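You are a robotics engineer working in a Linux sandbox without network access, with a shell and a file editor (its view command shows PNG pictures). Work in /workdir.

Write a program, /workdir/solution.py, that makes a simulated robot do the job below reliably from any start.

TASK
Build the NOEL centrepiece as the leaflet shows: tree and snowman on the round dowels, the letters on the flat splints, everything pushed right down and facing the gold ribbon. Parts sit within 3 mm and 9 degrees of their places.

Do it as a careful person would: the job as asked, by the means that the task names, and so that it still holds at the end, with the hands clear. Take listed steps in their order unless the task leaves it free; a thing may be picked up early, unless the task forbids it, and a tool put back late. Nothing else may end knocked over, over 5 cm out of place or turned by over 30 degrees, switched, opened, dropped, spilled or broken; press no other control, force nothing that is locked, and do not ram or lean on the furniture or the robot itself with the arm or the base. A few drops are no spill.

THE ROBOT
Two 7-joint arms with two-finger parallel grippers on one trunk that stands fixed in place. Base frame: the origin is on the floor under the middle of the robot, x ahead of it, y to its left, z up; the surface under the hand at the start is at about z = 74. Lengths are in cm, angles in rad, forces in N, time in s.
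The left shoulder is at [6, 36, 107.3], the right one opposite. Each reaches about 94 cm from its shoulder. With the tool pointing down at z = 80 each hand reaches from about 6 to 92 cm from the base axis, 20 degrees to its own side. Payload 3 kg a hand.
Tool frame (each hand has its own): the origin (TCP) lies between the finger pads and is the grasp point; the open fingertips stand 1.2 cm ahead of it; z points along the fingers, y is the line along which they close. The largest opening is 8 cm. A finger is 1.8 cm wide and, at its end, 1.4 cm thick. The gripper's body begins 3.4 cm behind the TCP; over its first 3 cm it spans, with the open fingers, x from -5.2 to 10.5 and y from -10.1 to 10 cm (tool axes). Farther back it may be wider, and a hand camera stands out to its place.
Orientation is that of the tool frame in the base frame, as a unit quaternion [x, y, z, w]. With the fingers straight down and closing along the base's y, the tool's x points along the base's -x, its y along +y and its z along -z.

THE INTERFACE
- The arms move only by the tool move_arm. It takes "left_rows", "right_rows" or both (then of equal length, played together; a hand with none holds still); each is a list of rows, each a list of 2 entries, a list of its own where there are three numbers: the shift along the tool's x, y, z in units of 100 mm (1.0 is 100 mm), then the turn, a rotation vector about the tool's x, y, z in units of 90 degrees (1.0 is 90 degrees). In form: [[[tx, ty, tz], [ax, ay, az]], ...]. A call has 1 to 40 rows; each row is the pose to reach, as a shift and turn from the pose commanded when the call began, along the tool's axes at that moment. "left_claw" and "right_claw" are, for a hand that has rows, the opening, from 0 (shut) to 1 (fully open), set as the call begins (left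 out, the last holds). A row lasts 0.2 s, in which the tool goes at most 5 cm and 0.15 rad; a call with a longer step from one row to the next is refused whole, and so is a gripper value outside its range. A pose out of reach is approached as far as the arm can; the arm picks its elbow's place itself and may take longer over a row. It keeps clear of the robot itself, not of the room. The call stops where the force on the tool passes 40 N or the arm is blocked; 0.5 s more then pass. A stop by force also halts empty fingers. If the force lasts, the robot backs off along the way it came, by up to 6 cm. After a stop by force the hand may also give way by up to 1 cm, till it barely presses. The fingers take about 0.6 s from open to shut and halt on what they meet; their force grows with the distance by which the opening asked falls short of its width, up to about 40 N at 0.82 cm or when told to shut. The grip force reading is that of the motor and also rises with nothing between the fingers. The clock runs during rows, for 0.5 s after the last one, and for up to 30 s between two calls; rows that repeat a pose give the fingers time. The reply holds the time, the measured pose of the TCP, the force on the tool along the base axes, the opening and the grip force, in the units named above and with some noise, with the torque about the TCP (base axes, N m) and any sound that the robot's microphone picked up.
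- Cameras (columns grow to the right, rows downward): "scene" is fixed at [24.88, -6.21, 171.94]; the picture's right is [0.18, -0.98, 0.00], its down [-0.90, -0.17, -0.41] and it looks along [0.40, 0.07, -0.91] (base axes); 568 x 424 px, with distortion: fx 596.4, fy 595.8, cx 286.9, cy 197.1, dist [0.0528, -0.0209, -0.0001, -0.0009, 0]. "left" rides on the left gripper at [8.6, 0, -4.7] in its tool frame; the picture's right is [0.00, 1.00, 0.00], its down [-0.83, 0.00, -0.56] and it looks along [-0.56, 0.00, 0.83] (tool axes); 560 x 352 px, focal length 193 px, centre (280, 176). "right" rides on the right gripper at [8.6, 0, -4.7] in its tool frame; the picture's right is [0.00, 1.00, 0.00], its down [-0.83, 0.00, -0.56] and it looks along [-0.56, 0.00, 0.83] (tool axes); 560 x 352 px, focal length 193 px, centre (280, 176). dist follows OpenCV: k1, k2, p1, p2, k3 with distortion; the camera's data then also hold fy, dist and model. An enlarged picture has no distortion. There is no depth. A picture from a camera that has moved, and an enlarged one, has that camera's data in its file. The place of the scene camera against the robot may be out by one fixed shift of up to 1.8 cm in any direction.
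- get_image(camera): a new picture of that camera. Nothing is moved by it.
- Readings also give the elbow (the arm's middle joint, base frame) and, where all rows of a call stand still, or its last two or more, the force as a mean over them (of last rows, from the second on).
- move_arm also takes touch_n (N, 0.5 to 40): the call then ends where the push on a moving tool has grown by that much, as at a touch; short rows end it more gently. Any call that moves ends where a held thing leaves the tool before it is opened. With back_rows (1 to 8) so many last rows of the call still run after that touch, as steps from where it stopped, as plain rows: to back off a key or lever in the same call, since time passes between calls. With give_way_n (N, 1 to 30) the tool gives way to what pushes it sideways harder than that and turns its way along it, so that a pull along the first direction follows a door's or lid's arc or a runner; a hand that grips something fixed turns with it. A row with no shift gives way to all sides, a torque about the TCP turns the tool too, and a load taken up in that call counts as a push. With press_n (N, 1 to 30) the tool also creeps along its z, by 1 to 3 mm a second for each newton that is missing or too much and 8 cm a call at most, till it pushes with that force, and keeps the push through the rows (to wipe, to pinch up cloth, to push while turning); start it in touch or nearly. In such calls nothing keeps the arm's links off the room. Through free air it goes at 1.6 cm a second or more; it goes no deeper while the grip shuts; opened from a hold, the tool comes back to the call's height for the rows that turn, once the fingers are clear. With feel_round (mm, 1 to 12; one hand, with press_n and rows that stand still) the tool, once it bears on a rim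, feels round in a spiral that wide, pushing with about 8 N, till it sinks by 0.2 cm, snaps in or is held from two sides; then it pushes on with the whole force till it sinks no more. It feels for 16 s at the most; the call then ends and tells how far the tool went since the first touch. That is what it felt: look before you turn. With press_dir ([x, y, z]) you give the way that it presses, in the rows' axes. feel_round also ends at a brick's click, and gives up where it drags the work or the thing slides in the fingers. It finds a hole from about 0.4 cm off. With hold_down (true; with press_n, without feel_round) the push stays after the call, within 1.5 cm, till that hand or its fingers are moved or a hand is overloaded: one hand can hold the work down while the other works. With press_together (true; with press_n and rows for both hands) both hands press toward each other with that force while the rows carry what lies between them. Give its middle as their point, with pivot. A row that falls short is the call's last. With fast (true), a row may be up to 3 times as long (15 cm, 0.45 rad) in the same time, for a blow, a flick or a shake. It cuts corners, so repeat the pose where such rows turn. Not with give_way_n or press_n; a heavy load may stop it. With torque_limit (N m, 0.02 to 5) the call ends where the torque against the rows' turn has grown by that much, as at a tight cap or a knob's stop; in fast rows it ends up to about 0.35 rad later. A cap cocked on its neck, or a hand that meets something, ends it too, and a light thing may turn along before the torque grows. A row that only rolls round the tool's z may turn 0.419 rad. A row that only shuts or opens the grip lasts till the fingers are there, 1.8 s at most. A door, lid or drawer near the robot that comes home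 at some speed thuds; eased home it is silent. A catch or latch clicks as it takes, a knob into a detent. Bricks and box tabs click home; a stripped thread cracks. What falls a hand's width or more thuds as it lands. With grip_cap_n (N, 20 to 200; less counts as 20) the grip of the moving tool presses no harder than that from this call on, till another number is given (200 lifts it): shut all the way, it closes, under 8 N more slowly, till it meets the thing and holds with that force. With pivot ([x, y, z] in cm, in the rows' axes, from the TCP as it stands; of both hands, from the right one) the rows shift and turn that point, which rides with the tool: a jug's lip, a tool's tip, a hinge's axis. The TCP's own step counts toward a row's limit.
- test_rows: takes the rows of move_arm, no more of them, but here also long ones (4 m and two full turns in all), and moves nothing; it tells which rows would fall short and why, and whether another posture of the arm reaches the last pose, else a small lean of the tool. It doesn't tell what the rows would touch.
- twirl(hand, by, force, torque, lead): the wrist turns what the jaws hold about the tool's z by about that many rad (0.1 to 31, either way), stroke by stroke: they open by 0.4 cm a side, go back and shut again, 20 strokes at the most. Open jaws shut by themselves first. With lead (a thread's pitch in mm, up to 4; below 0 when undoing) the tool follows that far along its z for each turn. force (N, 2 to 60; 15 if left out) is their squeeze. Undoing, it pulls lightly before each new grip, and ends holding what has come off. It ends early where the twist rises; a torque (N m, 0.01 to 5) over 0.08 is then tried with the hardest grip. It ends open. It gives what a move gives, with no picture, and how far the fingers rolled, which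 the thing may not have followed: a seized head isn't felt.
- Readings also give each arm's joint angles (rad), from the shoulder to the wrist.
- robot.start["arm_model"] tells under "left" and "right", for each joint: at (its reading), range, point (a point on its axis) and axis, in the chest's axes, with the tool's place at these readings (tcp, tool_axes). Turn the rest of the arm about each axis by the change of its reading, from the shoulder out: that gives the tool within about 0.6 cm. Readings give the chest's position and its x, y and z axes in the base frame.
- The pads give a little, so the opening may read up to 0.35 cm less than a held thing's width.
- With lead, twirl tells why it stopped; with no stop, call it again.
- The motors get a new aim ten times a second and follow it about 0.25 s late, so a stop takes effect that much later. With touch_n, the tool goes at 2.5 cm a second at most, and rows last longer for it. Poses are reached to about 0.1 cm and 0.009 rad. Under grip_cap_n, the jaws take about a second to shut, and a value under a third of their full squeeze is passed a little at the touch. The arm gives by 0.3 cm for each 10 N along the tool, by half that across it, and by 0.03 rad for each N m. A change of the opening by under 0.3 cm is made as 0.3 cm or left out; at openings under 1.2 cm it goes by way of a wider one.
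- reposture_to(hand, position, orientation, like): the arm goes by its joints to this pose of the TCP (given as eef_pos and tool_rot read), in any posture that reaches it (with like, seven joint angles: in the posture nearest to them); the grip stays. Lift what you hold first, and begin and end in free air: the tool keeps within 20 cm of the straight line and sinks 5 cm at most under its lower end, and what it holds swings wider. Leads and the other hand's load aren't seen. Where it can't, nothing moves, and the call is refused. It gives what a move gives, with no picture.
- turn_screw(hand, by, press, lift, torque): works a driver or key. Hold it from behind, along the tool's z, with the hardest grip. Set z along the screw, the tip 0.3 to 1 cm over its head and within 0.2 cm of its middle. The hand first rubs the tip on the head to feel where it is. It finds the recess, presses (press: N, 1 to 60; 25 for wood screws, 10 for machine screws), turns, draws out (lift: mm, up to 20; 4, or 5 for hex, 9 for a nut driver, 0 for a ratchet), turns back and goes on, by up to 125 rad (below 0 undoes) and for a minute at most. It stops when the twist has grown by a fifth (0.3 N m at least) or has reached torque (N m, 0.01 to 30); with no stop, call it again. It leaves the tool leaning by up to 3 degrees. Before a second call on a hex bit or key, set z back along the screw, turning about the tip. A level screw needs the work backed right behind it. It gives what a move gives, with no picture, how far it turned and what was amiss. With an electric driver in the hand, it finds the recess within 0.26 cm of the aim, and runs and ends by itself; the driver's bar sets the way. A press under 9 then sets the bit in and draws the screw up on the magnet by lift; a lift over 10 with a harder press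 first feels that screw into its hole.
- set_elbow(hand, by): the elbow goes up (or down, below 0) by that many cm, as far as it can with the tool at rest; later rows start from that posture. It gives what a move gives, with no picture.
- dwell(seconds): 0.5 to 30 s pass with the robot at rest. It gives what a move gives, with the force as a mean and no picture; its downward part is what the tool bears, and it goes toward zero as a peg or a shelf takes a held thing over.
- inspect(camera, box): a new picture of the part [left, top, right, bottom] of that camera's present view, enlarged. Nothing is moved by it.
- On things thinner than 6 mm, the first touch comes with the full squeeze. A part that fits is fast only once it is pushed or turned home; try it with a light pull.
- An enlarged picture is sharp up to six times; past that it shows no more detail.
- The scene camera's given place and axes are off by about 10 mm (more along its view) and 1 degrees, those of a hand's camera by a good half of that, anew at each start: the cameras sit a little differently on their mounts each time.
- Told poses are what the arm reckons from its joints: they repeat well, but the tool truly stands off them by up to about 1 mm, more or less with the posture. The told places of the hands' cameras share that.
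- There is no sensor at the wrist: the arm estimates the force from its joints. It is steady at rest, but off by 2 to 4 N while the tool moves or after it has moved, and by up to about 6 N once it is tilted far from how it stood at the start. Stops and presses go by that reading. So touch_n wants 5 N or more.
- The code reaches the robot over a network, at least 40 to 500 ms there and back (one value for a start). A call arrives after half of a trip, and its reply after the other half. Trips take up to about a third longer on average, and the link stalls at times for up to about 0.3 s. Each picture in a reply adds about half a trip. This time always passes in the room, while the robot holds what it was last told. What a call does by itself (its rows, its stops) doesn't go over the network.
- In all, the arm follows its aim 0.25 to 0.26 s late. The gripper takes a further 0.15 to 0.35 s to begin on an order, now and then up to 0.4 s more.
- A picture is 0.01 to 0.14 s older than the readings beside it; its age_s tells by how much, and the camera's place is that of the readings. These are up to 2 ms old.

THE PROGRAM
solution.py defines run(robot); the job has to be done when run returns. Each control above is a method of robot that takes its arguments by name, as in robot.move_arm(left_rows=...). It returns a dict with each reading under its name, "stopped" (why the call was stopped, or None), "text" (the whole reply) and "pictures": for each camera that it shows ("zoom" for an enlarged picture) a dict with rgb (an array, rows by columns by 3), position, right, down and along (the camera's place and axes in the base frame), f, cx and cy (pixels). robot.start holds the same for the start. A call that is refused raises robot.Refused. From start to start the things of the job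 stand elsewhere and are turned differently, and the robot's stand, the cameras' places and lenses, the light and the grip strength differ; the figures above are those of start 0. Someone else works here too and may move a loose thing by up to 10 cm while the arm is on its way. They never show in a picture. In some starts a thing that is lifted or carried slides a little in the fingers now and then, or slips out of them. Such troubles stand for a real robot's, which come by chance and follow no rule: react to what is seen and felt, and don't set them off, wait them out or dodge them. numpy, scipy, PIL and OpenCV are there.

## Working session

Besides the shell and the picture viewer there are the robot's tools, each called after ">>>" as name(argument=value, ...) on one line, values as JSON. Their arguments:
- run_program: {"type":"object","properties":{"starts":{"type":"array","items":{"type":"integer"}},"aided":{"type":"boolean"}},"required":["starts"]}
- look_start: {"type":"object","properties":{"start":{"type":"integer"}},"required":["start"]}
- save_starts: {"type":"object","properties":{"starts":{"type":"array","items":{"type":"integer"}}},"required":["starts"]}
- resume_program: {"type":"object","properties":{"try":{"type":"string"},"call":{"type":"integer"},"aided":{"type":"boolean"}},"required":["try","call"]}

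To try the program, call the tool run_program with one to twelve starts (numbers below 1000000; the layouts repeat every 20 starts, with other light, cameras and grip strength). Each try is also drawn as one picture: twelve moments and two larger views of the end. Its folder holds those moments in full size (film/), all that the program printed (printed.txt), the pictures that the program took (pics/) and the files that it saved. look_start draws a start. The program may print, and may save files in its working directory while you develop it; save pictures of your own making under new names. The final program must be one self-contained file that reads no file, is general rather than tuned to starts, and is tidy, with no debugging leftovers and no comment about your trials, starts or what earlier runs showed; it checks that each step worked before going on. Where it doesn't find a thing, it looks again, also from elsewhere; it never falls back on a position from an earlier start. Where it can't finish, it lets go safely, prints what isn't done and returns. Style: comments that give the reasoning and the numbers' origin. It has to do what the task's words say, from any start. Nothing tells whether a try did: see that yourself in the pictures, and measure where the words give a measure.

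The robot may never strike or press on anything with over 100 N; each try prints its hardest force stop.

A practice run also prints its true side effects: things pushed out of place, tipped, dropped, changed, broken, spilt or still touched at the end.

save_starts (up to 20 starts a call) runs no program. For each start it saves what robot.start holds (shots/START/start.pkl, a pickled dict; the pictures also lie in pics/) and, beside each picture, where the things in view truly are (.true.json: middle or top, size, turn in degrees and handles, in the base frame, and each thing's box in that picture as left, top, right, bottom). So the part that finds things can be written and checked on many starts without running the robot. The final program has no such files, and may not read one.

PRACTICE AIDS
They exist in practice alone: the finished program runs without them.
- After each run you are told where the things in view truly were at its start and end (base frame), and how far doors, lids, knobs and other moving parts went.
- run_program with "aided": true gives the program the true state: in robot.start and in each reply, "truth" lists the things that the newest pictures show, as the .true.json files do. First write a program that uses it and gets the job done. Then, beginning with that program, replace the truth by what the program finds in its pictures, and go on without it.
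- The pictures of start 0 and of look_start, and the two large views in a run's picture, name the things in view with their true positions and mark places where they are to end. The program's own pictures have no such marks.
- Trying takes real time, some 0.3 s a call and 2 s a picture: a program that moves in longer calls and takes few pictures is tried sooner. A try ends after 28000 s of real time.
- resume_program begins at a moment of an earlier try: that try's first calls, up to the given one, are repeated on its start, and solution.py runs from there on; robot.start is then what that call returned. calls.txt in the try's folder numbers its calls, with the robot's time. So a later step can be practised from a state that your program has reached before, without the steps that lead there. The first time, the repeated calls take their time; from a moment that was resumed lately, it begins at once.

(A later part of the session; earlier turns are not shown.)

```bash
cd /workdir/dev; cat src/g_job.py
```

```text
# ---------------------------------------------------------------- the job

BERTH = 1.5  # what the hand and its load keep from all things on their way
HOVER = 6.0  # from here the camera shows a part with its neighbours
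TOUCH_FORCE = 8.0  # twice the error of the force reading
# Hand poses for calibration, over the plinth: x, y to the arm's side, z, yaw to that side, pitch.
# Turns about all axes tell the camera's place on the hand from the plinth's place.
CALIBRATION = ((-8, 9, 17, 0, 0), (0, 5, 17, 1.2, 0), (3, 0, 16, 0, 0.3), (-1, -9, 16, -0.2, 0),
               (-7, 0, 16, 0, -0.35), (0, -5, 17, -1.3, 0), (2, 0, 17, -2.9, 0))
# Where to aim again after a miss, along and across the pads. Along them the camera has to judge
# distance, and errs twice as much. A slot takes its splint from 0.9 mm off, or 2 mm lengthwise.
NUDGES = ((0, 0), (0.1, 0.06), (-0.1, -0.06), (0.1, -0.06), (-0.1, 0.06), (0, 0), (0.2, 0), (-0.2, 0))
MOST_STEPS = 14  # for one part


def viewpoint(target, yaw, back, height, lean=(0, 0, 0)):
    """The tool pose that has the camera so far back from and over a target."""
    tool = tool_pose((0, 0, 0), yaw, lean)
    return shifted(tool, target + turn(EZ * yaw) @ (-back, 0, height) - apply(tool, MOUNT[:3, 3]))


def around(points, margin):
    """The points, each moved out by a margin along every axis."""
    return (np.reshape(points, (-1, 1, 3)) + margin * np.vstack([np.eye(3), -np.eye(3)])).reshape(-1, 3)


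class Job:
    def __init__(self, robot):
        self.arms = []
        self.arms += [Arm(robot, name, self.arms) for name in ("left", "right")]
        self.bench, self.active = None, self.arms[0]

    # ------------------------------------------------------------ getting about

    def route(self, arm, start, goal, load, relief):
        """Up, across as low as is clear, and down."""
        points = hand_points(arm.width, load.grip.width if load else FULL_OPENING)
        if load:
            points = np.vstack([points, apply(load.pose, load.part.shape.skin)])
        path = [start, *arm.between(start, [goal], 1.0, 0.08)]
        height = BERTH + max(p[2, 3] + relief.rise(apply(p, points), BERTH) for p in path)
        return [at_height(p, max(p[2, 3], height)) for p in (start, goal)]

    def over(self, arm, goal):
        """The way from here to a goal, or to as near over it as is clear."""
        return self.route(arm, arm.aim, goal, arm.load, self.bench.relief())

    def park(self, arm):
        """Puts a hand high and out to its side, where the other arm never needs the room. A load stays over the board."""
        home = tool_pose((54, 26 * arm.side, 106) if arm.load else (38, 54 * arm.side, 122))
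        if gap(arm.aim, home)[0] > 2:
            way = self.over(arm, home) if self.bench else (at_height(arm.aim, 108), home)
            arm.attempt(*way if arm.reaches(*way) else [at_height(arm.aim, 112)])
        if arm.twist() > 0.45 or gap(arm.aim, home)[0] > 2:
            arm.untwist(home)
        if gap(arm.aim, home)[0] > 2:
            raise Mishap(f"the {arm.name} arm can't get out of the way")

    def travel(self, arm, goal, **options):
        """Goes the way over to a goal, from a fresh posture if the present one would meet a joint's stop.
        The way is never quite the planned one, so it may use half of the plan's margin to a shut elbow."""
        for _ in ("as it is", "afresh"):
            if arm.reaches(*self.over(arm, goal), least_stretch=21.75):
                return arm.move(*self.over(arm, goal), **options)
            self.park(arm)
        raise Mishap("it is out of reach")

    def call(self, arm):
        """Makes room for an arm."""
        self.active = arm
        for other in self.arms:
            if other is not arm or arm.twist() > 0.75 and not arm.load:
                self.park(other)

    # ------------------------------------------------------------ looking

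    def call_to_look(self, arm):
        """Calls an empty hand and opens it wide in free air: the fingers would hide the middle of its view."""
        self.call(arm)
        if self.bench and arm.width < FULL_OPENING - 0.5:
            arm.move(*self.over(arm, arm.aim))
            arm.move(arm.aim, opening=FULL_OPENING)

    def find_plinth(self):
        for x, y in ((36, 24), (46, 20), (30, 30)):
            for arm in self.arms:
                arm.move(at_height(arm.aim, 112), tool_pose((x, y * arm.side, 112)))
            plinth = guess_plinth([arm.picture() for arm in self.arms])
            if plinth is not None:
                yield plinth

    def calibrate(self, arm, plinth):
        """Finds the camera's mount and white from the plinth's holes. Returns the plinth's pose, or None."""
        self.call(arm)
        views, pixels = [], []
        for x, y, z, yaw, pitch in CALIBRATION:
            goal = tool_pose(plinth[:3, 3] + (x, y * arm.side, z), yaw * arm.side, EY * pitch)
            if arm.reaches(goal):
                arm.move(goal)
                views.append(arm.picture(around(apply(plinth, PLINTH.corners * (1, 1, 0)), 0.5)))
        # The plinth's outline looks the same from both ends; its holes don't.
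        flips = [(p, [match_holes(view, p) for view in views]) for p in (plinth, plinth @ pose(axes=turn(EZ * np.pi)))]
        plinth, matches = max(flips, key=lambda flip: sum(score for _, score in flip[1]))
        pixels = [holes for holes, _ in matches]
        if np.isfinite(pixels).sum() < 2 * 20:
            return None
        mount, plinth, miss = calibrate(views, pixels, plinth)
        if miss > 0.08:
            return None
        arm.mount, arm.gains = mount, white_gains(views, plinth)
        return plinth

    def nearest_arm(self, point):
        return min(self.arms, key=lambda arm: np.linalg.norm(arm.shoulder - point))

    def look_round(self, arm, target, back=14, height=30, turned=0.0, points=None):
        """Views of a place from four sides: wide ones, or enlarged to some points."""
        self.call_to_look(arm)
        views, outward = [], unit(np.cross(EZ, target - arm.shoulder))
        for yaw in (-3.0, -1.55, 0, 1.4):
            # A lean moves the wrist 7 cm from or to the shoulder, and the lens is wide enough for it.
            for lean in (0, 0.35, -0.35):
                goal = viewpoint(target, (yaw + turned) * arm.side, back, height, outward * lean)
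                way = self.over(arm, goal) if self.bench else [at_height(arm.aim, goal[2, 3]), goal]
                if arm.reaches(*way):
                    arm.move(*way)
                    views.append(arm.panorama() if points is None else arm.picture(points))
                    break
        return views

    def prepare(self):
        """Calibrates both cameras on the plinth, and finds everything else with them."""
        for guess in self.find_plinth():
            views, plinths = [], []
            for arm in self.arms:
                plinths.append(self.calibrate(arm, guess))
                if plinths[-1] is None:
                    break
                views += self.look_round(arm, apply(plinths[-1], (4, 0, BOARD_TOP)) + EY * 23 * arm.side)
            else:
                self.bench = Bench(pose(np.mean(plinths, 0)[:3, 3], plinths[0][:3, :3]))
                self.bench.find(views)
                return
        raise Mishap("the plinth was not found")

    def find_missing(self):
        """Looks for what is missing: where it was last, then all over, from new sides each time.
        Returns whether all is found."""
        bench = self.bench
        sides = [apply(bench.frame, (4, y, BOARD_TOP)) for y in (23, -23, 0)]
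        for (turned, back, height), side in itertools.product(((0, 14, 28), (0.5, 10, 22), (-0.5, 16, 34)), (None, *sides)):
            missing = [thing for thing in bench.things if thing.pose is None]
            last = [np.r_[thing.last_place[:2], sides[0][2]] for thing in missing if thing.last_place is not None]
            for target in last[:1] if side is None else [side] * bool(missing):
                bench.find(self.look_round(self.nearest_arm(target), target, back, height, turned))
        return all(thing.pose is not None for thing in bench.things)

    def circle(self, arm, part):
        """Close views of a part from four sides, low enough to show a ball's beads."""
        return self.look_round(arm, part.place(), 11, 13, points=around(apply(part.pose, part.shape.corners), 1.0))

    def study(self, part):
        """Looks at a loose part closely, and searches anew if it isn't as it seemed from afar."""
        bench, place = self.bench, part.place()
        arm = self.nearest_arm(place)
        views = self.circle(arm, part)
        if len(views) < 2:
            return
        placed, score = bench.refined(part, part.pose, views)
        if score > 1.4 * bench.SURE:
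            part.pose = bench.settled(part, placed)
            return
        views = self.look_round(arm, place, 9, 18)
        part.lose()
        bench.find(views)
        if part.pose is None:
            part.mirages.append(place)
            raise Mishap("it is not where it seemed to be")

    def views_of(self, arm, points, tool):
        """Close views of points from both sides of a tool pose, and from more nearly above. The arm
        keeps its posture, so its small errors are the same in these views as in the work that follows."""
        views = []
        for x, y in ((0, 4), (-6, 0), (0, -4)):
            way = self.over(arm, shifted(tool, (tool[:3, :2] @ (x, y)) * (1, 1, 0)))
            if arm.reaches(*way):
                arm.move(*way)
                views.append(arm.picture(points))
        return views

    def in_hand(self, arm, rises=(0,)):
        """The pose of the held part in the tool frame. It may have ridden up by one of the rises,
        or else have sunk by its weight, or have slid or turned between the pads."""
        part, grip, last = arm.load
        if not arm.holds():
            raise Mishap("it is not in the hand")
        view = arm.picture(around(apply(arm.measured @ last, part.shape.corners), 1.0))
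        # The pads give by 1 mm for each 10 N. A rigid part gets the same leeway in its width as
        # foam does, or the blur of its edges would pass for a change of distance.
        squash = min((arm.width + 0.01 * arm.squeeze) / grip.width, 1) if part.foam else 1
        pads = pose(EZ * PAD_MIDDLE)
        turns = [EY * 0, EY * 0.2, EY * -0.2] + [EZ * 0.25, EZ * -0.25] * (part.shape.paint == "white")
        guesses = [shifted(view.tool @ last, EZ * rise) for rise in (*rises, -0.5, -1)]
        if part.shape is not SPLINT:  # that is so thin that it looks the same anywhere along the line of sight
            guesses += [view.tool @ pads @ pose((x, 0, z), turn(turned)) @ inverse(pads) @ last
                        for turned, x, z in itertools.product(turns, (0, 0.6, -0.6), (0, 0.6, -0.6, 1.2, -1.2))]
        held, best, full = last, 0, None
        for count, guess in enumerate(guesses, 1):
            placed, score, seen = self.bench.fit(
                part, guess, [view], spread=(0.15, 0.08, 0.12, 0.02, 0.06, 0.05), axes=view.tool[:3, :3],
                pivot=apply(inverse(last), EZ * PAD_MIDDLE), squash=(squash, 0.04), slack=1e-3)
            full = full or seen
            if full < 2.5 * part.shape.radius:  # its neighbours hide it
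                break
            # A pose that hides the part behind the fingers has few edges to get wrong.
            merit = score * min(1.2 * seen / full, 1) - 0.06 * (count > len(rises))
            if merit > best + 0.01:
                held, best = inverse(view.tool) @ placed, merit
            if count >= len(rises) and best > (0.88 if part.shape.paint in ("red", "wood") else 0.72):
                break
        else:
            if best < 0.3:
                raise Mishap("it can't be made out in the hand")
        distance, angle = gap(held, last)
        if distance > 0.3 or angle > 0.1:
            arm.load = Load(part, grip, held)
        # The squash draws a slot that is off the middle of the grip towards it.
        return pose(held[:3, 3] * (1, squash, 1), held[:3, :3])

    def sight(self, arm, part, hover):
        """Where a part's hole opens, or its peg ends, as this hand sees it."""
        bench, peg = self.bench, part.peg
        mouth = apply(bench.frame, part.seat + EZ * part.depth)
        views = self.views_of(arm, around(mouth, 2.5 if peg else 1.5), hover)
        if peg:
            placed, score, seen = bench.fit(peg, peg.pose, views, spread=(0.3, 0.3, 0.1, 0.03, 0.03, 0.05),
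                                            pivot=EZ * peg.height, slack=0.02)
            if seen > 1 and score < 0.3:
                peg.lose()
                peg.done = False
                raise Mishap(f"{peg.name} is not in its place")
            peg.pose = placed
            return apply(placed, EZ * peg.height)
        seen = [hole_near(view, mouth) for view in views]
        return np.mean([point for point in seen if point is not None] or [mouth], 0)

    def examine(self, part):
        """Looks at a part on its seat from the front. It is done if it sits as it should."""
        bench, guess = self.bench, part.pose
        for arm, yaw in itertools.product(sorted(self.arms, key=lambda arm: arm is not self.active), (0, 0.6, -0.6)):
            self.call_to_look(arm)
            views = self.views_of(arm, around(apply(guess, part.shape.corners), 1.0), viewpoint(part.place(), yaw, 11, 13))
            if len(views) > 1:
                break
        fits = [bench.fit(part, shifted(guess, EZ * z), views, spread=(0.25, 0.25, 0.3, 0.05, 0.05, 0.15), slack=0.02)
                for z in np.arange(0, part.slide + 1.1, 0.5)]
        placed, score, _ = max(fits, key=lambda entry: entry[1])
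        part.done, found = False, score > 1.2 * bench.SURE
        if found:
            part.pose = placed
            part.pose = bench.refined(part, placed, views + (self.circle(arm, part) if part.ball else []))[0]
        else:
            part.lose()
        if not found or not bench.threaded(part):
            raise Mishap("it is not on its seat")
        faults = bench.faults(part)
        part.done = not faults
        if faults:
            print(f"{part.name}: it is " + " and ".join(faults))

    # ------------------------------------------------------------ handling

    def feasible(self, plans, limit=np.inf):
        """The best of the plans that its arm can follow all the way."""
        tried = []
        for plan in plans:
            arm, part = plan.arm, plan.part
            grasp, release = plan.start @ plan.grip.tool, shifted(plan.goal @ plan.grip.tool, EZ * plan.rise)
            if plan.cost > limit or len(tried) == 15:
                break
            if any(other is arm and gap(grasp, a)[1] + gap(release, b)[1] < 0.2 for other, a, b in tried):
                continue
            tried.append((arm, grasp, release))
            self.call(arm)
            load, hover = Load(part, plan.grip, inverse(plan.grip.tool)), shifted(release, EZ * (part.depth + 4 - plan.rise))
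< truncated lines 286-382 >
...s_left or steady and not held_off and arm.holds() and abs((held @ grip.tool)[0, 3]) < 0.5:
                return
            if held_off:
                shut = min(shut + 0.15 * (grip.width - grip.shut), grip.width - 0.22)
            arm.claw(plan.opening)
            part.pose, arm.load = shifted(stood, (arm.measured @ held - stood)[:3, 3] * (1, 1, 0)), None

    def pick(self, plan):
        arm = plan.arm
        self.approach(plan)
        if not plan.part.fallen() and plan.part.pose[2, 3] < self.bench.frame[2, 3] - 1:
            plan.part.origin = plan.part.pose
        self.take(plan)
        arm.move(shifted(arm.aim, EZ * 3), step=0.5, touch_n=2 * TOUCH_FORCE)
        arm.move(*self.over(arm, arm.aim))
        self.in_hand(arm)

    def present(self, giver):
        """Holds a part out for the other hand. Returns that hand's plan and where it has to grasp."""
        part, grip, _ = giver.load
        planner, back, refused = Planner(self.bench, self.arms, part), pose(EZ * -STAND_OFF), set()
        for _ in range(5):  # it may slide on the way, and the robot has its own idea of how near its hands may come
            self.park(giver)
            held = self.in_hand(giver)
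            meetings = [(tool, plan) for _, tool, plan in planner.meetings(giver, grip, held) if id(plan.grip) not in refused]
            for tool, plan in meetings[:90:3]:
                grasp = tool @ held @ plan.grip.tool
                if plan.arm.reaches(grasp @ back, grasp) and giver.reaches(*self.over(giver, tool), tool @ back):
                    break
            else:
                break
            giver.move(*self.over(giver, tool))
            seen = self.in_hand(giver)
            if not plan.arm.reaches(grasp @ back, grasp):
                refused.add(id(plan.grip))
            elif gap(seen, held)[0] < 0.25:
                return plan, giver.measured @ seen @ plan.grip.tool
        raise Mishap("the hands can't meet")

    def hand_over(self, giver):
        """Passes the held part to the other hand, in a grip that has it upright. Returns that hand's plan."""
        plan, grasp = self.present(giver)
        taker, part = plan.arm, plan.part
        # The full squeeze would pull foam out of the other hand, and a slight one would lose it. As far as both
        # close the same way, it is narrow from the giver's squash, and springs back more slowly than it falls.
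        shut = min(plan.grip.shut or np.inf, plan.grip.width - 0.5) if part.foam else 0
        squash = 1 - (giver.width - 0.1) / giver.load.grip.width
        try:
            taker.move(grasp @ pose(EZ * -STAND_OFF), grasp @ pose(EZ * -4), opening=plan.opening)
            taker.move(grasp, step=0.5, touch_n=TOUCH_FORCE)
            taker.close(shut * (1 - squash * (giver.measured[:3, 1] @ grasp[:3, 1]) ** 2), plan.grip.width)
            if not taker.holds():
                raise Mishap("the other hand missed it")
        except Mishap:
            taker.claw(plan.opening)
            self.withdraw(taker)
            raise
        giver.claw(giver.load.grip.width + 2 * LET_GO)
        giver.load, taker.load = None, Load(part, plan.grip, inverse(plan.grip.tool))
        self.withdraw(giver)
        if part.foam and not plan.grip.shut:
            taker.close(0, plan.grip.width)
        self.call(taker)
        self.park(taker)
        self.in_hand(taker)
        return plan

    def withdraw(self, arm):
        """Takes an empty hand back along its fingers, and out of the way."""
        arm.attempt(arm.aim @ pose(EZ * -3), step=0.8)
        arm.attempt(arm.aim @ pose(EZ * (3 - STAND_OFF)))
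        self.park(arm)

    def let_go(self, arm, placed):
        part, grip, _ = arm.load
        arm.claw(grip.width + 2 * LET_GO)
        part.pose, arm.load = placed, None
        arm.move(shifted(arm.aim, EZ * 3), step=0.8)

    def line_up(self, arm, entry):
        """Brings the held part just over an entry. Returns the aim for the tool, in the part's frame.
        The arm stops up to 1 mm off its aim, but by much the same all the way down: that is allowed for."""
        allowance = np.zeros(3)
        for height in (1.2, 0.65, 0.3):
            held = self.in_hand(arm) if height > 0.5 else held
            target = shifted(entry, EZ * height)
            arm.move(shifted(target, allowance) @ inverse(held), step=1.5, touch_n=TOUCH_FORCE)
            allowance += (target - arm.measured @ held)[:3, 3] * (1, 1, 0)
        return inverse(entry) @ shifted(entry, allowance) @ inverse(held)

    def sink(self, arm, goal, tool, way):
        """Pushes the held part down its last way to a pose. Returns whether it went on rather than
        stood on a rim: then it rides up in the fingers before the arm feels it, so the picture decides."""
        arm.attempt(at_height(goal @ tool, arm.aim[2, 3]), goal @ tool, step=0.12, touch_n=1.25 * TOUCH_FORCE)
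        placed = arm.measured @ self.in_hand(arm, (0, way / 2, way))
        x, y, z = (placed - goal)[:3, 3]
        return z < way - 0.17 and tilt_of(placed) < 0.2 and (np.hypot(x, y) < 0.3 or not arm.load.part.peg)

    def insert(self, plan):
        arm, part, grip, seat = plan.arm, plan.part, plan.grip, plan.goal
        planner = Planner(self.bench, [arm], part)
        for _ in NUDGES:
            hover = shifted(seat @ inverse(arm.load.pose), EZ * (part.depth + 4))
            along, across = NUDGES[part.aims % len(NUDGES)]
            nudge = along * np.cross(EZ, hover[:3, 1]) + across * hover[:3, 1]
            entry = pose(self.sight(arm, part, hover) + nudge * (1, 1, 0), seat[:3, :3])
            self.travel(arm, hover)
            tool = self.line_up(arm, entry)
            # A loose dowel is drawn upright by what goes onto it; a splint stays as it was seen.
            end = seat if part.peg and part.peg.shape is DOWEL else at_height(entry, seat[2, 3])
            rise = planner.release(arm, end @ tool, grip, part.slide)[1]
            if rise > part.slide + 0.3:
                raise Mishap("it has slid too far in the fingers")
            part.aims += 1
            if self.sink(arm, shifted(entry, -EZ * 0.55), tool, 0.55):
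                # Squashed foam has a narrow hole, and would jam on the peg and ride up in a light grip.
                if grip.shut and arm.width < grip.width - 0.45:
                    arm.claw(grip.width - 0.3)
                # Where the hand has room, go 1 mm past the seat: the arm's give makes that 3 N.
                last = shifted(end, EZ * (min(rise, part.slide) or -0.1))
                arm.attempt(last @ tool, step=0.25, touch_n=1.5 * TOUCH_FORCE)
                # What is not well in its hole would topple. What pinches its peg drops on as it springs back.
                if part.depth > HOLE_DEPTH or self.sink(arm, last, tool, part.depth if part.peg else 0.8):
                    return self.let_go(arm, end)
            arm.move(at_height(arm.aim, hover[2, 3]), step=1.0)
            self.in_hand(arm)
        raise Mishap("it won't go on")

    def adjust(self, plan):
        """Turns a part that is on its peg and pushes it down, in a grip too loose to narrow its hole."""
        arm, part, grip = plan.arm, plan.part, plan.grip
        self.approach(plan)
        arm.close(grip.width - 0.35 if part.foam else 0, grip.width)
        arm.load = Load(part, grip, inverse(arm.measured) @ part.pose)
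        goal = shifted(plan.goal, EZ * (plan.rise or -0.1) + (part.pose - plan.goal)[:3, 3] * (1, 1, 0)) @ inverse(arm.load.pose)
        # Turned on what lies under it, it would take that along.
        lifted = shifted(arm.aim, EZ * 0.15)
        arm.attempt(lifted, at_height(goal, lifted[2, 3]), goal, step=0.25, touch_n=1.5 * TOUCH_FORCE)
        self.let_go(arm, plan.goal)

    def put_right(self, part):
        """Adjusts a part, without lifting off what may sit on it. If there is no way,
        it stays where it is good enough; else it may have been misjudged."""
        height = (part.pose - self.bench.seat(part))[2, 3]
        plan = self.feasible(plan for plan in Planner(self.bench, self.arms, part).to_seat(part.pose) if plan.rise < height + 0.4)
        if not plan or part.steps > MOST_STEPS / 2:
            part.most_turn = MOST_TURN
        if not self.bench.faults(part):
            part.done = True
        elif plan:
            self.adjust(plan)
        else:
            part.lose()

    def set_down(self, plan):
        arm, goal = plan.arm, shifted(plan.goal, EZ * plan.rise)
        for _ in ("across", "down"):
            self.travel(arm, goal @ inverse(arm.load.pose))
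        tool = goal @ inverse(self.in_hand(arm))
        arm.move(at_height(tool, arm.aim[2, 3]), shifted(tool, EZ * 0.8), step=1.5, touch_n=TOUCH_FORCE)
        arm.attempt(tool, step=0.15, touch_n=TOUCH_FORCE)
        self.let_go(arm, plan.goal)
        plan.part.moved = True

    def drag(self, part):
        """Slides or rolls a part into the open. Returns whether there was a way. Foam clings to the ground
        as much as to the fingers, so unless it rolls it has to be pushed; the rest goes under the fingertips."""
        planner, pushed = Planner(self.bench, self.arms, part), part.foam and not part.ball
        for arm, tool, shift in itertools.islice(planner.pushes() if pushed else planner.drags(), 0, 100, 5):
            self.call(arm)
            way = self.over(arm, shifted(tool, EZ * HOVER))
            if arm.reaches(*way, tool, shifted(tool, shift)):
                arm.move(*way, opening=0)
                views = [arm.picture(around(apply(part.pose, part.shape.corners), 1.5))]
                seen = inverse(part.pose) @ tool
                if not self.bench.refit(part, views):
                    raise Mishap("it has moved")
                tool = pose((part.pose @ seen)[:3, 3], tool[:3, :3])
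                arm.move(at_height(tool, arm.aim[2, 3]), shifted(tool, EZ * 0.6), step=1.0, touch_n=TOUCH_FORCE)
                if pushed:
                    arm.attempt(tool, shifted(tool, shift), step=0.2, touch_n=TOUCH_FORCE)
                else:
                    arm.attempt(shifted(tool, EZ * -0.3), step=0.06, touch_n=TOUCH_FORCE)
                    arm.attempt(arm.aim, arm.aim, shifted(arm.aim, shift), step=0.2, press_n=TOUCH_FORCE)
                part.lose()
                part.moved = False
                arm.move(shifted(arm.aim, EZ * 3), step=0.5)
                return True
        return False

    def put_away(self, arm):
        """Puts the held part back where it stood, or stands it on a free spot, or else lays it there."""
        part, grip, held = arm.load
        planner = Planner(self.bench, [arm], part)
        spots = planner.free_spots()
        goals = [(0, part.origin, 0)] if part.origin is not None else []
        goals += [(0.5, goal, 0) for spot in spots for goal in planner.stood_on(spot) if part.stances]
        goals += [(9, part.shape.set_on(spot, axes), 1.5) for spot in spots for axes in turns_about_z(DOWN @ held[:3, :3], 8)]
        releases = [(cost, goal, *planner.release(arm, goal @ inverse(held), grip, fall)) for cost, goal, fall in goals]
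        self.call(arm)
        for plan in by_cost(Plan(cost + more, arm, part, grip, 0, None, goal, rise) for cost, goal, more, rise in releases):
            tool = shifted(plan.goal, EZ * plan.rise) @ inverse(held)
            if arm.reaches(*self.over(arm, tool), tool):
                return self.set_down(plan)
        raise Mishap("there is no place to put it")

    @staticmethod
    def give_up_load(arm):
        arm.load.part.last_place = arm.measured[:3, 3]
        arm.claw(arm.load.grip.width + 2 * LET_GO)
        arm.load = None

    def recover(self):
        """After a mishap: lifts the hands clear and frees them."""
        for arm in self.arms:
            for again in (False, True):
                if arm.load and not arm.holds():
                    self.give_up_load(arm)
                with contextlib.suppress(Mishap):
                    arm.attempt(*self.over(arm, arm.aim))
                    if again and (arm.load or arm.twist() > 0.45):
                        self.park(arm)
                    if arm.load:
                        self.put_away(arm)
            if arm.load:
                self.give_up_load(arm)

    # ------------------------------------------------------------ the whole

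    def carry_out(self, plan):
        self.pick(plan)
        if plan.goal is plan.start:
            plan = self.hand_over(plan.arm)
            if plan.part.foam:  # a squash that suits a hand-over is too deep for its hole
                return self.put_away(plan.arm)
        if gap(plan.goal, self.bench.seat(plan.part))[0] < 0.01:
            self.insert(plan)
        else:
            self.set_down(plan)

    def step(self, part):
        """Does the next thing for a part, as it stands now. The next step checks that."""
        bench = self.bench
        if not bench.threaded(part) and (part.ball or part.steps > 1):
            self.study(part)
        if bench.threaded(part):
            self.examine(part)
        if part.done:
            return
        if bench.threaded(part):
            return self.put_right(part)
        plan = self.next_step(part)
        if not plan and part.fallen() and self.drag(part):
            return
        plan = plan or self.clearing(part, np.inf)  # more than one neighbour may have to go
        if not plan:
            raise Mishap("there is no room for a grip")
        try:
            self.carry_out(plan)
        except Mishap:
            plan.part.doubt(plan.grip)
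            raise

    def build(self):
        """Works on the first part that isn't done, until all are. Returns whether they are."""
        while part := next((part for part in self.bench.parts if not part.done), None):
            part.steps += 1
            try:
                if part.steps > MOST_STEPS or not self.find_missing():
                    return False
                self.step(part)
            except Mishap as mishap:
                print(f"{part.name}: {mishap}")
                self.recover()
        return True

    def work(self):
        try:
            self.prepare()
            built = self.build()
            # Later work may have disturbed what was done before: go over all that shows once more.
            for part in self.bench.parts:
                if built and part.peg:
                    part.done, part.most_turn, part.steps = False, MOST_TURN, 0
                    built = self.build()
            for arm in self.arms:
                self.park(arm)
        except Mishap as mishap:
            print(f"Stopped: {mishap}")
        undone = [part.name for part in self.bench.parts if not part.done] if self.bench else ["all"]
        print("Not done: " + ", ".join(undone) if undone else "The centrepiece is built.")


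def run(robot):
    Job(robot).work()
```

```bash
cd /workdir/dev; sed -n 280,388p src/g_job.py
```

```text
                break
            if any(other is arm and gap(grasp, a)[1] + gap(release, b)[1] < 0.2 for other, a, b in tried):
                continue
            tried.append((arm, grasp, release))
            self.call(arm)
            load, hover = Load(part, plan.grip, inverse(plan.grip.tool)), shifted(release, EZ * (part.depth + 4 - plan.rise))
            if arm.reaches(*self.over(arm, shifted(grasp, EZ * HOVER)), grasp,
                           *self.route(arm, grasp, hover, load, self.bench.relief(part)), release):
                return plan
        return None

    def detour(self, planner, limit):
        """A plan that stands a part elsewhere, from where it can be seated."""
        part = planner.part
        grasps = planner.grasps(part.pose, part.grips + (part.spares if part.fallen() else []))
        for spot in planner.free_spots():
            firsts = filter(None, (planner.plans(grasps, [goal]) for goal in planner.stood_on(spot)))
            legs = [(first, planner.to_seat(first[0].goal)) for first in firsts]
            for first, second in sorted(filter(all, legs), key=lambda leg: leg[0][0].cost + 2 * leg[1][0].cost)[:3]:
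                plan = first[0].cost < limit and self.feasible(second, limit) and self.feasible(first, limit)
                if plan:
                    return plan
        return None

    def clearing(self, part, limit):
        """A plan that takes the neighbour away that hinders the fingers most."""
        options = []
        for other in self.bench.loose_near(part, 12):
            planner = Planner(self.bench, self.arms, part, other)
            cost = next((plan.cost for plan in itertools.chain(planner.to_seat(part.pose), planner.relays())), np.inf)
            if cost <= limit:
                options.append((cost, np.linalg.norm(other.place() - part.place()), other))
        for _, distance, other in sorted(options, key=lambda option: option[:2]):
            mover = Planner(self.bench, self.arms, other)
            goals = [goal for spot in mover.free_spots(8) if np.linalg.norm(spot - part.place()) > max(distance + 3, 10)
                     for goal in mover.stood_on(spot)]
            plan = self.feasible(mover.plans(mover.grasps(other.pose, other.grips), goals), limit)
            if plan:
                return plan
        return None

    def shifting(self, planner):
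        """A plan that lays a part in the open, where more grips have room. It lies as it does now,
        but for a ball: that can only be seated by its sides, so these are brought level."""
        part = planner.part
        spots, stances = [s for s in planner.free_spots() if np.linalg.norm(s - part.place()) > 5], [part.pose[:3, :3]]
        if part.ball:
            spots, stances = spots[:1], [turn(swing(down, -EZ)) for down in spiral(60) if abs(down[1]) < 0.4 and down[0] > -0.6]
        goals = [part.shape.set_on(spot, axes) for spot in spots for stance in stances for axes in turns_about_z(stance, 8)]
        return self.feasible(planner.plans(planner.grasps(part.pose, part.grips + part.spares)[:40], goals, 1.0))

    def next_step(self, part):
        """The plan that seats a part. Where that is tight or out of reach, one that makes it much easier, or None."""
        planner = Planner(self.bench, self.arms, part)
        # A ball has to stand before it is sure which way up it is, and it won't come off without its dowel.
        plan = None if part.ball and part.fallen() else self.feasible(planner.to_seat(part.pose))
        if not plan or plan.cost > 3.2 and not part.moved:
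            limit = plan.cost - 1.2 if plan else 100
            plan = (self.feasible(planner.relays(), limit) or part.stances and self.detour(planner, limit)
                    or self.clearing(part, limit) or plan or (None if part.moved else self.shifting(planner)))
        return plan

    def approach(self, plan):
        """Brings the open fingers round a part."""
        arm, part, grip, bench = plan.arm, plan.part, plan.grip, self.bench
        part.pose = plan.start
        self.call(arm)
        self.travel(arm, shifted(part.pose @ grip.tool, EZ * HOVER), opening=plan.opening)
        # Someone may have moved things meanwhile: look before going down, and again before closing.
        wide, views = arm.picture(), [arm.picture(around(apply(part.pose, part.shape.corners), 1.5))]
        if not all([*(bench.refit(other, [wide], False) for other in bench.loose_near(part, 14)), bench.refit(part, views)]):
            raise Mishap("something has been moved")
        grasp = part.pose @ grip.tool
        # From so near, things are known twice as well as when the grip was chosen.
        if Planner(bench, [arm], part).has_room(grasp, grip, plan.opening, Relief([(part.shape, part.pose)], 0), 0.5):
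            arm.move(at_height(grasp, arm.aim[2, 3]), shifted(grasp, EZ * 4))
            if not arm.attempt(grasp, step=0.5, touch_n=TOUCH_FORCE) or arm.measured[2, 3] < grasp[2, 3] + 0.2:
                return
        part.forgo(grip)
        raise Mishap("the fingers have no room")

    def take(self, plan):
        """Closes on a part, anew until the grip is steady and central: a ball may dodge the pads."""
        arm, part, grip = plan.arm, plan.part, plan.grip
        shut = grip.shut
        for tries_left in reversed(range(5 if shut else 1)):
            if not self.bench.refit(part, [arm.picture(around(apply(part.pose, part.shape.corners), 0.8))]):
                raise Mishap("it has moved")
            shift = (part.pose @ grip.tool - arm.measured)[:3, 3] * (1, 1, 0)
            if np.linalg.norm(shift) > 0.08:
                arm.move(shifted(arm.aim, shift), step=0.3)
            # A lying stick is lower than a picture is exact: its grips stop short of it.
            if not part.stances and np.linalg.norm(apply(grip.tool, EZ * PAD_MIDDLE)[:2]) > 0.5:
                arm.attempt(arm.aim @ pose(EZ * 0.8), step=0.04, touch_n=TOUCH_FORCE)
            stood, steady = part.pose, arm.close(shut, grip.width)
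            # The jaws centre the part and square it to the pads.
            slid = (inverse(arm.measured) @ stood @ grip.tool)[:3, 3] * (1, 0, 1)
            arm.load = Load(part, grip, pose(slid) @ inverse(grip.tool))
            part.lose()
            held = self.in_hand(arm) if arm.holds() or not tries_left else arm.load.pose
            # Foam yields at 2 to 3 N. Where it holds the fingers off their aim with more, they hunt later on: ask for less.
            held_off = arm.width > shut + 0.05 and arm.squeeze > 3.4 and grip.width - shut > 0.4
            if not tries_left or steady and not held_off and arm.holds() and abs((held @ grip.tool)[0, 3]) < 0.5:
                return
            if held_off:
                shut = min(shut + 0.15 * (grip.width - grip.shut), grip.width - 0.22)
            arm.claw(plan.opening)
            part.pose, arm.load = shifted(stood, (arm.measured @ held - stood)[:3, 3] * (1, 1, 0)), None
```

```bash
cd /workdir/dev; cat src/e_bench.py
```

```text
# ---------------------------------------------------------------- what is on the table

UPRIGHT = [np.eye(3)]
LEANING = UPRIGHT + turns_about_z(turn(EX * 0.42), 8)  # a flat part may lie across the board's edge
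ALL_ROUND = np.arange(24) * np.pi / 12
ACROSS, ALONG = (np.pi / 2, -np.pi / 2), (0, np.pi)  # closing on a part's front and back, or on its sides
PITCHES = np.radians((0, 12, -12, 24, -24, 36, -36, 48, -48, 58, -58))
HOLE_DEPTH = 2.1
MOST_TURN = 0.15  # the task's 9 degrees, less what a fit may be out

Grip = namedtuple("Grip", "tool width shut cost")  # the tool's pose in the part's frame


def grips(point, bearings, width, squash=None, cost=0.0, facing=0.0, pitches=PITCHES, short=0.0):
    """Ways to close across a width with the pads' middle at a point of a part, or so far short of it.
    Foam is squashed by so much; without a squash the jaws shut with their least force. Facing
    is the cost of a camera that can't see the part's front."""
    found = []
    for bearing, pitch in itertools.product(bearings, pitches):
        axes = turn(EZ * bearing) @ turn(EY * pitch) @ DOWN
        found.append(Grip(pose(point - (PAD_MIDDLE + short) * axes[:, 2], axes), width, width - squash if squash else 0,
                          cost + facing * (1 - np.cos(bearing)) / 2))
    return found


def any_way(point, bearings, width, squash=None, cost=0.0, short=0.0):
    """Grips from all round their closing line, for a part that has fallen. Where it lies aslant,
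    one finger would reach the ground first, so there are also some with just the fingertips."""
    return [grip for less in (0, 0.4)
            for grip in grips(point, bearings, width, squash, cost + 2 * less, pitches=ALL_ROUND, short=short + less)]


def along_line(point, line, *details):
    """The same for a closing line that need not be level in the part's frame."""
    return [grip._replace(tool=pose(point, turn(swing(EY, line))) @ grip.tool) for grip in any_way(np.zeros(3), (0,), *details)]


class Thing:
    """Something to be found in the pictures. Its pose is None as long as that is unknown."""

    def __init__(self, name, shape, stances):
        self.name, self.shape, self.stances = name, shape, stances
        self.pose = self.last_place = None
        self.mirages = []  # places where it seemed to be, until a closer look

    def place(self):
        """Where its middle is, or was last."""
        return self.last_place if self.pose is None else apply(self.pose, self.shape.middle)

    def lose(self):
        self.last_place, self.pose = self.place(), None


class Part(Thing):
    """A piece of the kit. Its seat is in the plinth's frame, on a peg or in a hole. It fits in
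    that many turns (symmetry), and may be let go that far over its seat to slide down (slide).
    Its grips serve to seat it, its spare grips only to take it up and pass it on."""

    def __init__(self, name, shape, stances, symmetry, holds, spares, seat, peg=None, slide=0.0, foam=True):
        super().__init__(name, shape, stances)
        self.symmetry, self.grips, self.spares, self.seat = symmetry, holds, spares, np.asarray(seat, float)
        self.peg, self.slide, self.foam = peg, slide, foam
        self.height, self.ball = shape.corners[:, 2].max(), shape.paint == "white"
        # How far it travels from its first touch of the peg or the hole to its seat.
        self.depth = peg.seat[2] + peg.height - self.seat[2] if peg else HOLE_DEPTH
        self.done = self.moved = False
        self.most_turn = 0.07 if self.ball else 0.11  # later work may turn it, and bar the way to a ball
        self.origin = None  # where it last stood on the board
        self.steps = self.aims = 0

    def turns(self, placed):
        """The poses that look the same as this one."""
        return [pose(placed[:3, 3], placed[:3, :3] @ axes) for axes in turns_about_z(np.eye(3), self.symmetry)]

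    def end_for_end(self, placed):
        """A stick looks the same that way round, too."""
        return placed @ pose(EZ * self.height, turn(EY * np.pi))

    def forgo(self, grip):
        """Drops a grip that has failed; there are many like it."""
        self.grips, self.spares = ([other for other in group if other is not grip] for group in (self.grips, self.spares))

    def doubt(self, grip):
        """Makes all grips dearer that are turned like one that came to grief, so that a fault doesn't repeat itself."""
        self.grips, self.spares = ([other._replace(cost=other.cost + 0.4 * (gap(other.tool, grip.tool)[1] < 0.1))
                                    for other in group] for group in (self.grips, self.spares))

    def fallen(self):
        return tilt_of(self.pose) > (0.3 if self.ball else 0.6)


def tier(name, shape, level, dowel):
    # The pads have to reach the rim, which is only 0.7 high. A deep squash squeezes big round
    # parts out sideways, so these get about 3 N. The palm meets the dowel before the lower tiers
    # are down: once they are 1.5 cm on, they slide the rest.
    width = 2 * shape.corners[:, 0].max()
    squash = min(0.18 * width, 0.8) if width > 3 else None
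    holds = grips(EZ * 1.2, ALL_ROUND, width, squash) + grips(EZ * 1.45, ALL_ROUND, width, squash, 0.5)
    spares = any_way(EZ * 0.1, ALL_ROUND, width, squash or 0.5)
    return Part(name, shape, LEANING, 24, holds, spares, HOLES[0] + EZ * level, dowel, slide=7.3 - level)


def ball(name, shape, level, dowel, slide):
    """A ball is held across its middle. Fallen, any line through it will do that misses its flat ends."""
    middle, width = shape.pieces[0].middle, 2 * shape.corners[:, 1].max()
    # The squeeze turns it to the nearest eighth of a turn from its front. With another part on it,
    # only the fingertips get at it, from far aside: that will do to turn it.
    holds = [grip for k, bearing in enumerate(ALL_ROUND) for grip in grips(middle, [bearing], width, 1.0, 2 * (k % 3 > 0), 0.8)]
    holds += grips(middle, ALL_ROUND[::3], width, 1.0, 5, pitches=PITCHES[-2:], short=0.8)
    spares = [grip for line in spiral(80) if abs(line[2]) < 0.8 for grip in along_line(middle, line, width, 1.0)]
    if shape is HEAD:  # the nose has to be between the pads, or beside them
        holds, spares = ([grip for grip in group if abs(grip.tool[0, 1]) < 0.72 or abs(grip.tool[0, 0]) > 0.55]
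                         for group in (holds, spares))
    return Part(name, shape, UPRIGHT, 1, holds, spares, HOLES[1] + EZ * level, dowel, slide=slide)


def letter(name, shape, symmetry, splint, tops, sides):
    """A letter is seated by its faces at one of its tops. Its slot is only a fifth wider than the splint,
    so the squash has to be slight. Under whole pads the foam then yields at 2 N and creeps out; with its
    top edge on the pads it keeps its shape, and is held with 5 N. By its sides (middle, height, width)
    it holds only with a squash that shortens its slot too much, unless they are close together."""
    holds = [grip for u in tops for z in (5.6, 5.9) for grip in grips((0, -u, z), ACROSS, 2.0, 0.15, 0.2 * abs(u) + z - 5.6)]
    inside = shape.core[np.unique(shape.core[:, 1:].round(), axis=0, return_index=True)[1]]
    spares = [grip for _, y, z in inside if z < 3 for grip in any_way((0, y, z), ACROSS, 2.0, 0.6)]
    spares += [grip for u in tops for line in (EZ, -EZ) for grip in along_line((0, -u, 3.1), line, 6.2, 0.85, 0.6, 0.3)]
    for u, z, width in sides:
        holds += grips((0, -u, z), ALONG, width, 0.15, 0.6) if width < 3 else []
        spares += any_way((0, -u, z), ALONG, width, 0.85 if width > 3 else 0.45, 0.3, short=0.3)
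    stances = turns_about_z(np.eye(3), 30 // symmetry, 2 * np.pi / symmetry)
    return Part(name, shape, stances, symmetry, holds, spares, splint.seat + EZ * HOLE_DEPTH, splint)


def stick(name, shape, symmetry, holds, heights, hole, slide):
    """Where it lies, the fingertips stop over it and feel the rest of their way down."""
    spares = [grip for z in heights for bearings, width in zip((ACROSS, ALONG), np.ptp(shape.corners, axis=0))
              for grip in grips(EZ * z, bearings, width, pitches=ACROSS, short=1.05)]
    return Part(name, shape, [], symmetry, holds, spares, hole - EZ * HOLE_DEPTH, slide=slide, foam=False)


def kit():
    """The parts in the leaflet's order. Among the splints and the letters that is free: the palm
    has no room beside the snowman, so the splint and the letter there are held by their sides,
    which needs an empty rack for the one and no neighbour for the other."""
    dowels = [stick(f"the {name}'s dowel", DOWEL, 24, grips(EZ * 8.8, ALL_ROUND, 0.6), (3.5, 5, 2), hole, 0.5)
              for name, hole in zip(("tree", "snowman"), HOLES)]
    splint_holds = grips(EZ * 3.0, ACROSS, 0.3) + grips(EZ * 3.0, ALONG, 0.8, cost=0.8)
    n, o, e, l = (stick(f"the {name}'s splint", SPLINT, 2, splint_holds, (0.4,), hole, 0.6)
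                  for name, hole in zip("NOEL", HOLES[2:]))
    tiers = [tier(f"the {size} tier", shape, 2 * k, dowels[0])
             for k, (size, shape) in enumerate(zip(("largest", "large", "small", "smallest"), TIERS))]
    star = Part("the star", STAR, turns_about_z(np.eye(3), 12, np.pi), 2,
                [grip for y, z in ((0, 3.2), (0, 3.7), (0.7, 3.4), (-0.7, 3.4))
                 for grip in grips((0, y, z), ACROSS, 1.0, cost=abs(y) + z - 3.2)],
                any_way(EZ * 0.7, np.add.outer(ALONG, (0, 0.1, -0.1)).ravel(), 2.24, short=0.35) + any_way(EZ * 0.2, ACROSS, 2.0, cost=0.3),
                HOLES[0] + EZ * 8, dowels[0], foam=False)
    body, head = ball("the body", BODY, 0, dowels[1], 4.0), ball("the head", HEAD, 4.5, dowels[1], 0.5)
    hat = Part("the hat", HAT, LEANING, 24,
               grips(EZ * 1.4, ALL_ROUND, 2.22) + grips(EZ * 1.7, ALL_ROUND, 2.22, cost=0.3),
               any_way(EZ * -0.25, ALL_ROUND, 3.4, 0.7) + any_way(EZ * 1.6, ALL_ROUND, 2.22, cost=0.2),
               HOLES[1] + EZ * 8, dowels[1])
    return [*dowels, *tiers, star, body, head, hat, o, n, e, l,
            letter("the N", LETTER_N, 1, n, (0, 3.6), ((1.8, 5.0, 5.1), (1.8, 1.5, 5.1))),
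            letter("the L", LETTER_L, 1, l, (-1.4,), ((-1.4, 5.2, 1.6), (0, 0.75, 4.4), (-1.4, 2.6, 1.6))),
            letter("the O", LETTER_O, 2, o, (0, -0.8, 0.8), ((0, 4.0, 5.1), (0, 2.2, 5.1))),
            letter("the E", LETTER_E, 1, e, (0, -1.35, 1.35), ((0, 5.3, 4.5), (0, 0.75, 4.5)))]


def overlap(a, b):
    """Whether two (shape, pose) pairs claim the same room. A thin shape also fits just inside
    the edge of a thick one of its paint, as a splint does in its rack."""
    (one, here), (other, there) = a, b
    middle = apply(inverse(there) @ here, one.middle)
    if np.linalg.norm(middle - other.middle) > one.radius + other.radius:
        return False
    return (other.holds(apply(inverse(there) @ here, one.core)) or one.holds(apply(inverse(here) @ there, other.core))
            or len(one.pieces) == 1 and any(piece.paint == one.paint and piece.distance(middle) < 0.05 for piece in other.pieces))


class Bench:
    """Where everything stands, as last seen."""
    CELL = 0.3
    SURE = 0.45  # a shape is there if this share of its edges shows; chance gives up to about a third

    def __init__(self, plinth):
        self.frame = pose(plinth[:3, 3], turn(EZ * yaw_of(plinth)))
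        self.parts = kit()
        self.leaflet = Thing("the leaflet", LEAFLET, [turn(EZ * yaw) for yaw in np.radians(np.arange(-21, 22, 1.5))])
        stances = turns_about_z(np.eye(3), 18, np.pi)
        # Each rack with what it holds and where.
        self.racks = [(Thing("the dowels' rack", DOWEL_RACK, stances), DOWEL, (1.92, -1.92)),
                      (Thing("the splints' rack", SPLINT_RACK, stances), SPLINT, (-3.9, -1.3, 1.3, 3.9))]
        self.things = [self.leaflet, *(rack for rack, _, _ in self.racks), *self.parts]

    def solids(self, *but):
        """The shape and pose of all that is known."""
        return [(BOARD, self.frame), (PLINTH, self.frame)] + [
            (thing.shape, thing.pose) for thing in self.things if thing.pose is not None and thing not in but]

    def relief(self, *but):
        return Relief(self.solids(*but), self.frame[2, 3] + TABLE_TOP)

    def off_board(self, points):
        """How far points lie outside the board, seen from above; below 0 if they are over it."""
        return np.max(np.abs(apply(inverse(self.frame), points)[..., :2] - (3, 0)) - (15, 38), -1)

    def cells(self, low, high, cell):
        """Points on the table, the board and the plinth, in a rectangle of the plinth's frame."""
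        grid = np.mgrid[low[0]:high[0]:cell, low[1]:high[1]:cell, :1].reshape(3, -1).T
        off_board, off_plinth = self.off_board(apply(self.frame, grid)), np.max(np.abs(grid[:, :2]) - (6.2, 12.8), 1)
        levels = ((TABLE_TOP, off_board > -1), (BOARD_TOP, (off_board < 1) & (off_plinth > 0)), (0, off_plinth < 1))
        return apply(self.frame, np.vstack([grid[where] + EZ * z for z, where in levels]))

    def seat(self, part):
        return self.frame @ pose(part.seat)

    def loose_near(self, part, distance):
        """The parts near one that stand free on the table."""
        return [other for other in self.parts if other.stances and not other.done and other is not part
                and other.pose is not None and np.linalg.norm(other.place() - part.place()) < distance]

    def turned(self, part):
        """How far a part is from facing the ribbon."""
        return min(abs(wrap(yaw_of(p) - yaw_of(self.frame))) for p in part.turns(part.pose)) if part.symmetry < 3 else 0

    def threaded(self, part):
        """Whether a part is on its peg or in its hole. A letter that is back to front has to come off again."""
        x, y, z = apply(inverse(self.frame), part.pose[:3, 3]) - part.seat
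        return (np.hypot(x, y) < 0.7 and -0.5 < z < part.depth - 0.2 and tilt_of(part.pose) < 0.35
                and (part.shape.paint != "red" or self.turned(part) < 1))

    def fit(self, thing, guess, views, **options):
        return fit(thing.shape, guess, views, self.solids(thing, self.leaflet)[1:], **options)

    def rests(self, shape, placed, relief):
        """Whether a shape lies on what is under it, with its weight between the points that bear."""
        points = apply(placed, shape.skin)
        gaps = points[:, 2] - relief.heights(points, 0.125)
        bearing = points[gaps < max(gaps.min(), -0.2) + 0.25] - points.mean(0)
        return gaps.min() < 0.5 and (bearing @ lathe([(1, 0)], 12).T).max(0).min() > -0.15

    def guesses(self, thing, cells, views):
        """Rough poses, in batches from the likely to the unlikely. A part that has gone from where it was
        may have fallen on any side, or against something, and seldom lands far off."""
        shape, standing = thing.shape, search(thing.shape, thing.stances, cells, views)
        if thing not in self.parts or thing.last_place is None or thing.ball:
            yield standing
            return
        near = np.linalg.norm((cells - thing.last_place)[:, :2], axis=1) < 18
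        lying = stances_on(resting_sides(shape), shape, thing.symmetry)
        yield standing + search(shape, lying, cells[near], views)
        yield search(shape, stances_on(spiral(80), shape, thing.symmetry), cells[near], views)
        yield search(shape, lying, cells[~near], views)

    def candidates(self, thing, cells, views):
        """Scored poses for a thing that clash with nothing known."""
        shape, relief, found = thing.shape, self.relief(), []
        for batch in self.guesses(thing, cells, views):
            for guess in batch:
                chosen = best_views(views, apply(guess, shape.middle))
                placed, score, seen = self.fit(thing, guess, chosen, spread=(0.5, 0.5, 0.5, 0.2, 0.2, 0.2))
                score -= 0.15 * (not self.rests(shape, placed, relief))
                if (score > self.SURE and seen > 3 * shape.radius
                        and not any(overlap((shape, placed), solid) for solid in self.solids())
                        and not any(np.linalg.norm(apply(placed, shape.middle) - place) < 1 for place in thing.mirages)):
                    found.append((score, thing, placed))
            if any(entry[0] > 1.6 * self.SURE for entry in found):
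                break
        return sorted(found, key=lambda entry: -entry[0])[:6]

    def find_leaflet(self, views):
        cells = self.cells((24, -20), (44, 20), 0.5)
        fits = [fit(LEAFLET, guess, views, reaches=(1, 0.6, 0.3, 0.2), spread=(1, 1, 0.1, 0.005, 0.005, 0.05))
                for guess in search(LEAFLET, self.leaflet.stances, cells, views, tile=40)]
        placed, score, _ = max(fits, key=lambda entry: entry[1], default=(None, 0, 0))
        if score > self.SURE:
            self.leaflet.pose = placed

    def find_in_racks(self, views):
        for rack, shape, places in self.racks:
            sticks = [part for part in self.parts if part.shape is shape]
            for guess in (rack.pose @ pose((0, y, 0)) for y in places if rack.pose is not None):
                missing = next((part for part in sticks if part.pose is None), None)
                if missing and not any(part.pose is not None and overlap((shape, guess), (shape, part.pose)) for part in sticks):
                    placed, score, _ = self.fit(missing, guess, best_views(views, apply(guess, shape.middle)),
                                                spread=(0.1, 0.1, 0.1, 0.04, 0.04, 0.05), pivot=np.zeros(3))
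                    if score > self.SURE:
                        missing.pose = placed

    def find_on_seats(self, views):
        """A part that was lost sight of may be on its seat after all."""
        for part in self.parts:
            if part.pose is None and part.last_place is not None and (not part.peg or part.peg.done):
                chosen = best_views(views, apply(self.seat(part), part.shape.middle))
                fits = [self.fit(part, shifted(self.seat(part), EZ * z), chosen, spread=(0.2, 0.2, 0.3, 0.05, 0.05, 0.15))
                        for z in np.arange(0, part.depth, 0.5)]
                placed, score, seen = max(fits, key=lambda entry: entry[1])
                if score > 1.3 * self.SURE and seen > 3 * part.shape.radius:
                    part.pose = self.refined(part, placed, chosen)[0]

    def find(self, views):
        """Looks for all that is missing. A small letter or tier also fits on a bigger one, so things of
        one paint are shared out among their candidates together."""
        if self.leaflet.pose is None:
            self.find_leaflet(views)
        # Whatever moved one thing may have moved others. Past 35 cm a view is out by more than they may have.
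        for thing in self.things[1:]:
            if thing.pose is not None and thing.stances and not getattr(thing, "done", False):
                near = [view for view in best_views(views, thing.place()) if view.scale(thing.place()) > view.f / 35]
                self.refit(thing, near * (len(near) > 1), False)
        self.find_on_seats(views)
        self.find_in_racks(views)
        missing = [thing for thing in self.things[1:] if thing.pose is None and (thing.stances or thing.last_place is not None)]
        ground = self.cells((-18, -50), (32, 50), self.CELL)
        tops = np.c_[ground[:, :2], self.relief(self.leaflet).heights(ground)]  # what falls may land on another thing
        ground = np.vstack([ground, tops[tops[:, 2] > ground[:, 2] + 1]])
        for paint in dict.fromkeys(thing.shape.paint for thing in missing):
            cells = painted_cells(paint, ground, views, self.CELL, self.solids())
            options = [self.candidates(thing, cells, views) for thing in missing if thing.shape.paint == paint]
            shares = ([entry for entry in share if entry] for share in itertools.product(*([*o, None] for o in options)))
            for share in sorted(shares, key=lambda share: -sum(entry[0] for entry in share)):
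                if not any(overlap((a.shape, here), (b.shape, there))
                           for (_, a, here), (_, b, there) in itertools.combinations(share, 2)):
                    for _, thing, placed in share:
                        thing.pose = placed
                    break
        for thing in (thing for thing in missing if thing.pose is not None):
            thing.pose = self.settled(thing, self.refined(thing, thing.pose, best_views(views, thing.place()))[0])
        self.find_in_racks(views)

    def refined(self, thing, placed, views):
        """A pose that is nearly right, fitted closely, and its score."""
        def closely(guess):
            return self.fit(thing, guess, views, reaches=(0.25, 0.15, 0.1), spread=(0.2, 0.2, 0.2, 0.1, 0.1, 0.1), slack=0.03)[:2]

        shape = thing.shape
        if shape.paint == "red":  # half a turn out, a letter still fits with two thirds of its edges
            twins = [closely(placed @ pose(shape.middle, turn(half)) @ pose(-shape.middle)) for half in np.pi * np.eye(3)]
            placed = max((placed, closely(placed)[1] + 0.03), *twins, key=lambda entry: entry[1])[0]
        if shape.paint in ("white", "red"):  # a ball over its hole is on its dowel
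            placed = best_turn(shape, placed, views, self.solids(thing), np.hypot(*(placed - self.seat(thing))[:2, 3]) < 0.7)
        return closely(placed)

    @staticmethod
    def settled(thing, placed):
        """A thing that seems to lean by under 7 degrees stands upright. A round one that doesn't
        is taken to have its y axis level, as its grips are laid out from there."""
        if not thing.stances and placed[2, 2] < 0:
            placed = thing.end_for_end(placed)
        axes, up = placed[:3, :3], placed[:3, 2]
        if tilt_of(placed) < 0.12:
            axes = turn(EZ * yaw_of(placed))
        elif getattr(thing, "symmetry", 1) > 2:
            level = unit(np.cross(EZ, up + 1e-6 * EX))
            axes = np.c_[np.cross(level, up), level, up]
        return squared(pose(apply(placed, thing.shape.middle), axes) @ pose(-thing.shape.middle))

    def refit(self, thing, views, close=True):
        """Fits a thing where it last stood. Returns whether it is there; one that is hidden is taken to be."""
        placed, score, seen = self.fit(thing, thing.pose, views, spread=(0.3, 0.3, 0.07, 0.03, 0.03, 0.1), slack=0.02)
        if seen > 2 * thing.shape.radius:
            if score < 0.75 * self.SURE:
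                thing.lose()
            elif close or gap(placed, thing.pose)[0] > 0.3:
                thing.pose = placed
        return thing.pose is not None

    def faults(self, part):
        """What is wrong with a part's pose. A fit may be out by 2 mm, and nothing on its peg is as far off as 3."""
        off = apply(inverse(self.frame), part.place()) - part.seat - part.shape.middle
        return [text for text, wrong in (("not pushed down", abs(off[2]) > 0.3), ("off its place", np.hypot(*off[:2]) > 0.45),
                                         ("turned", self.turned(part) > part.most_turn), ("leaning", tilt_of(part.pose) > 0.14)) if wrong]
```

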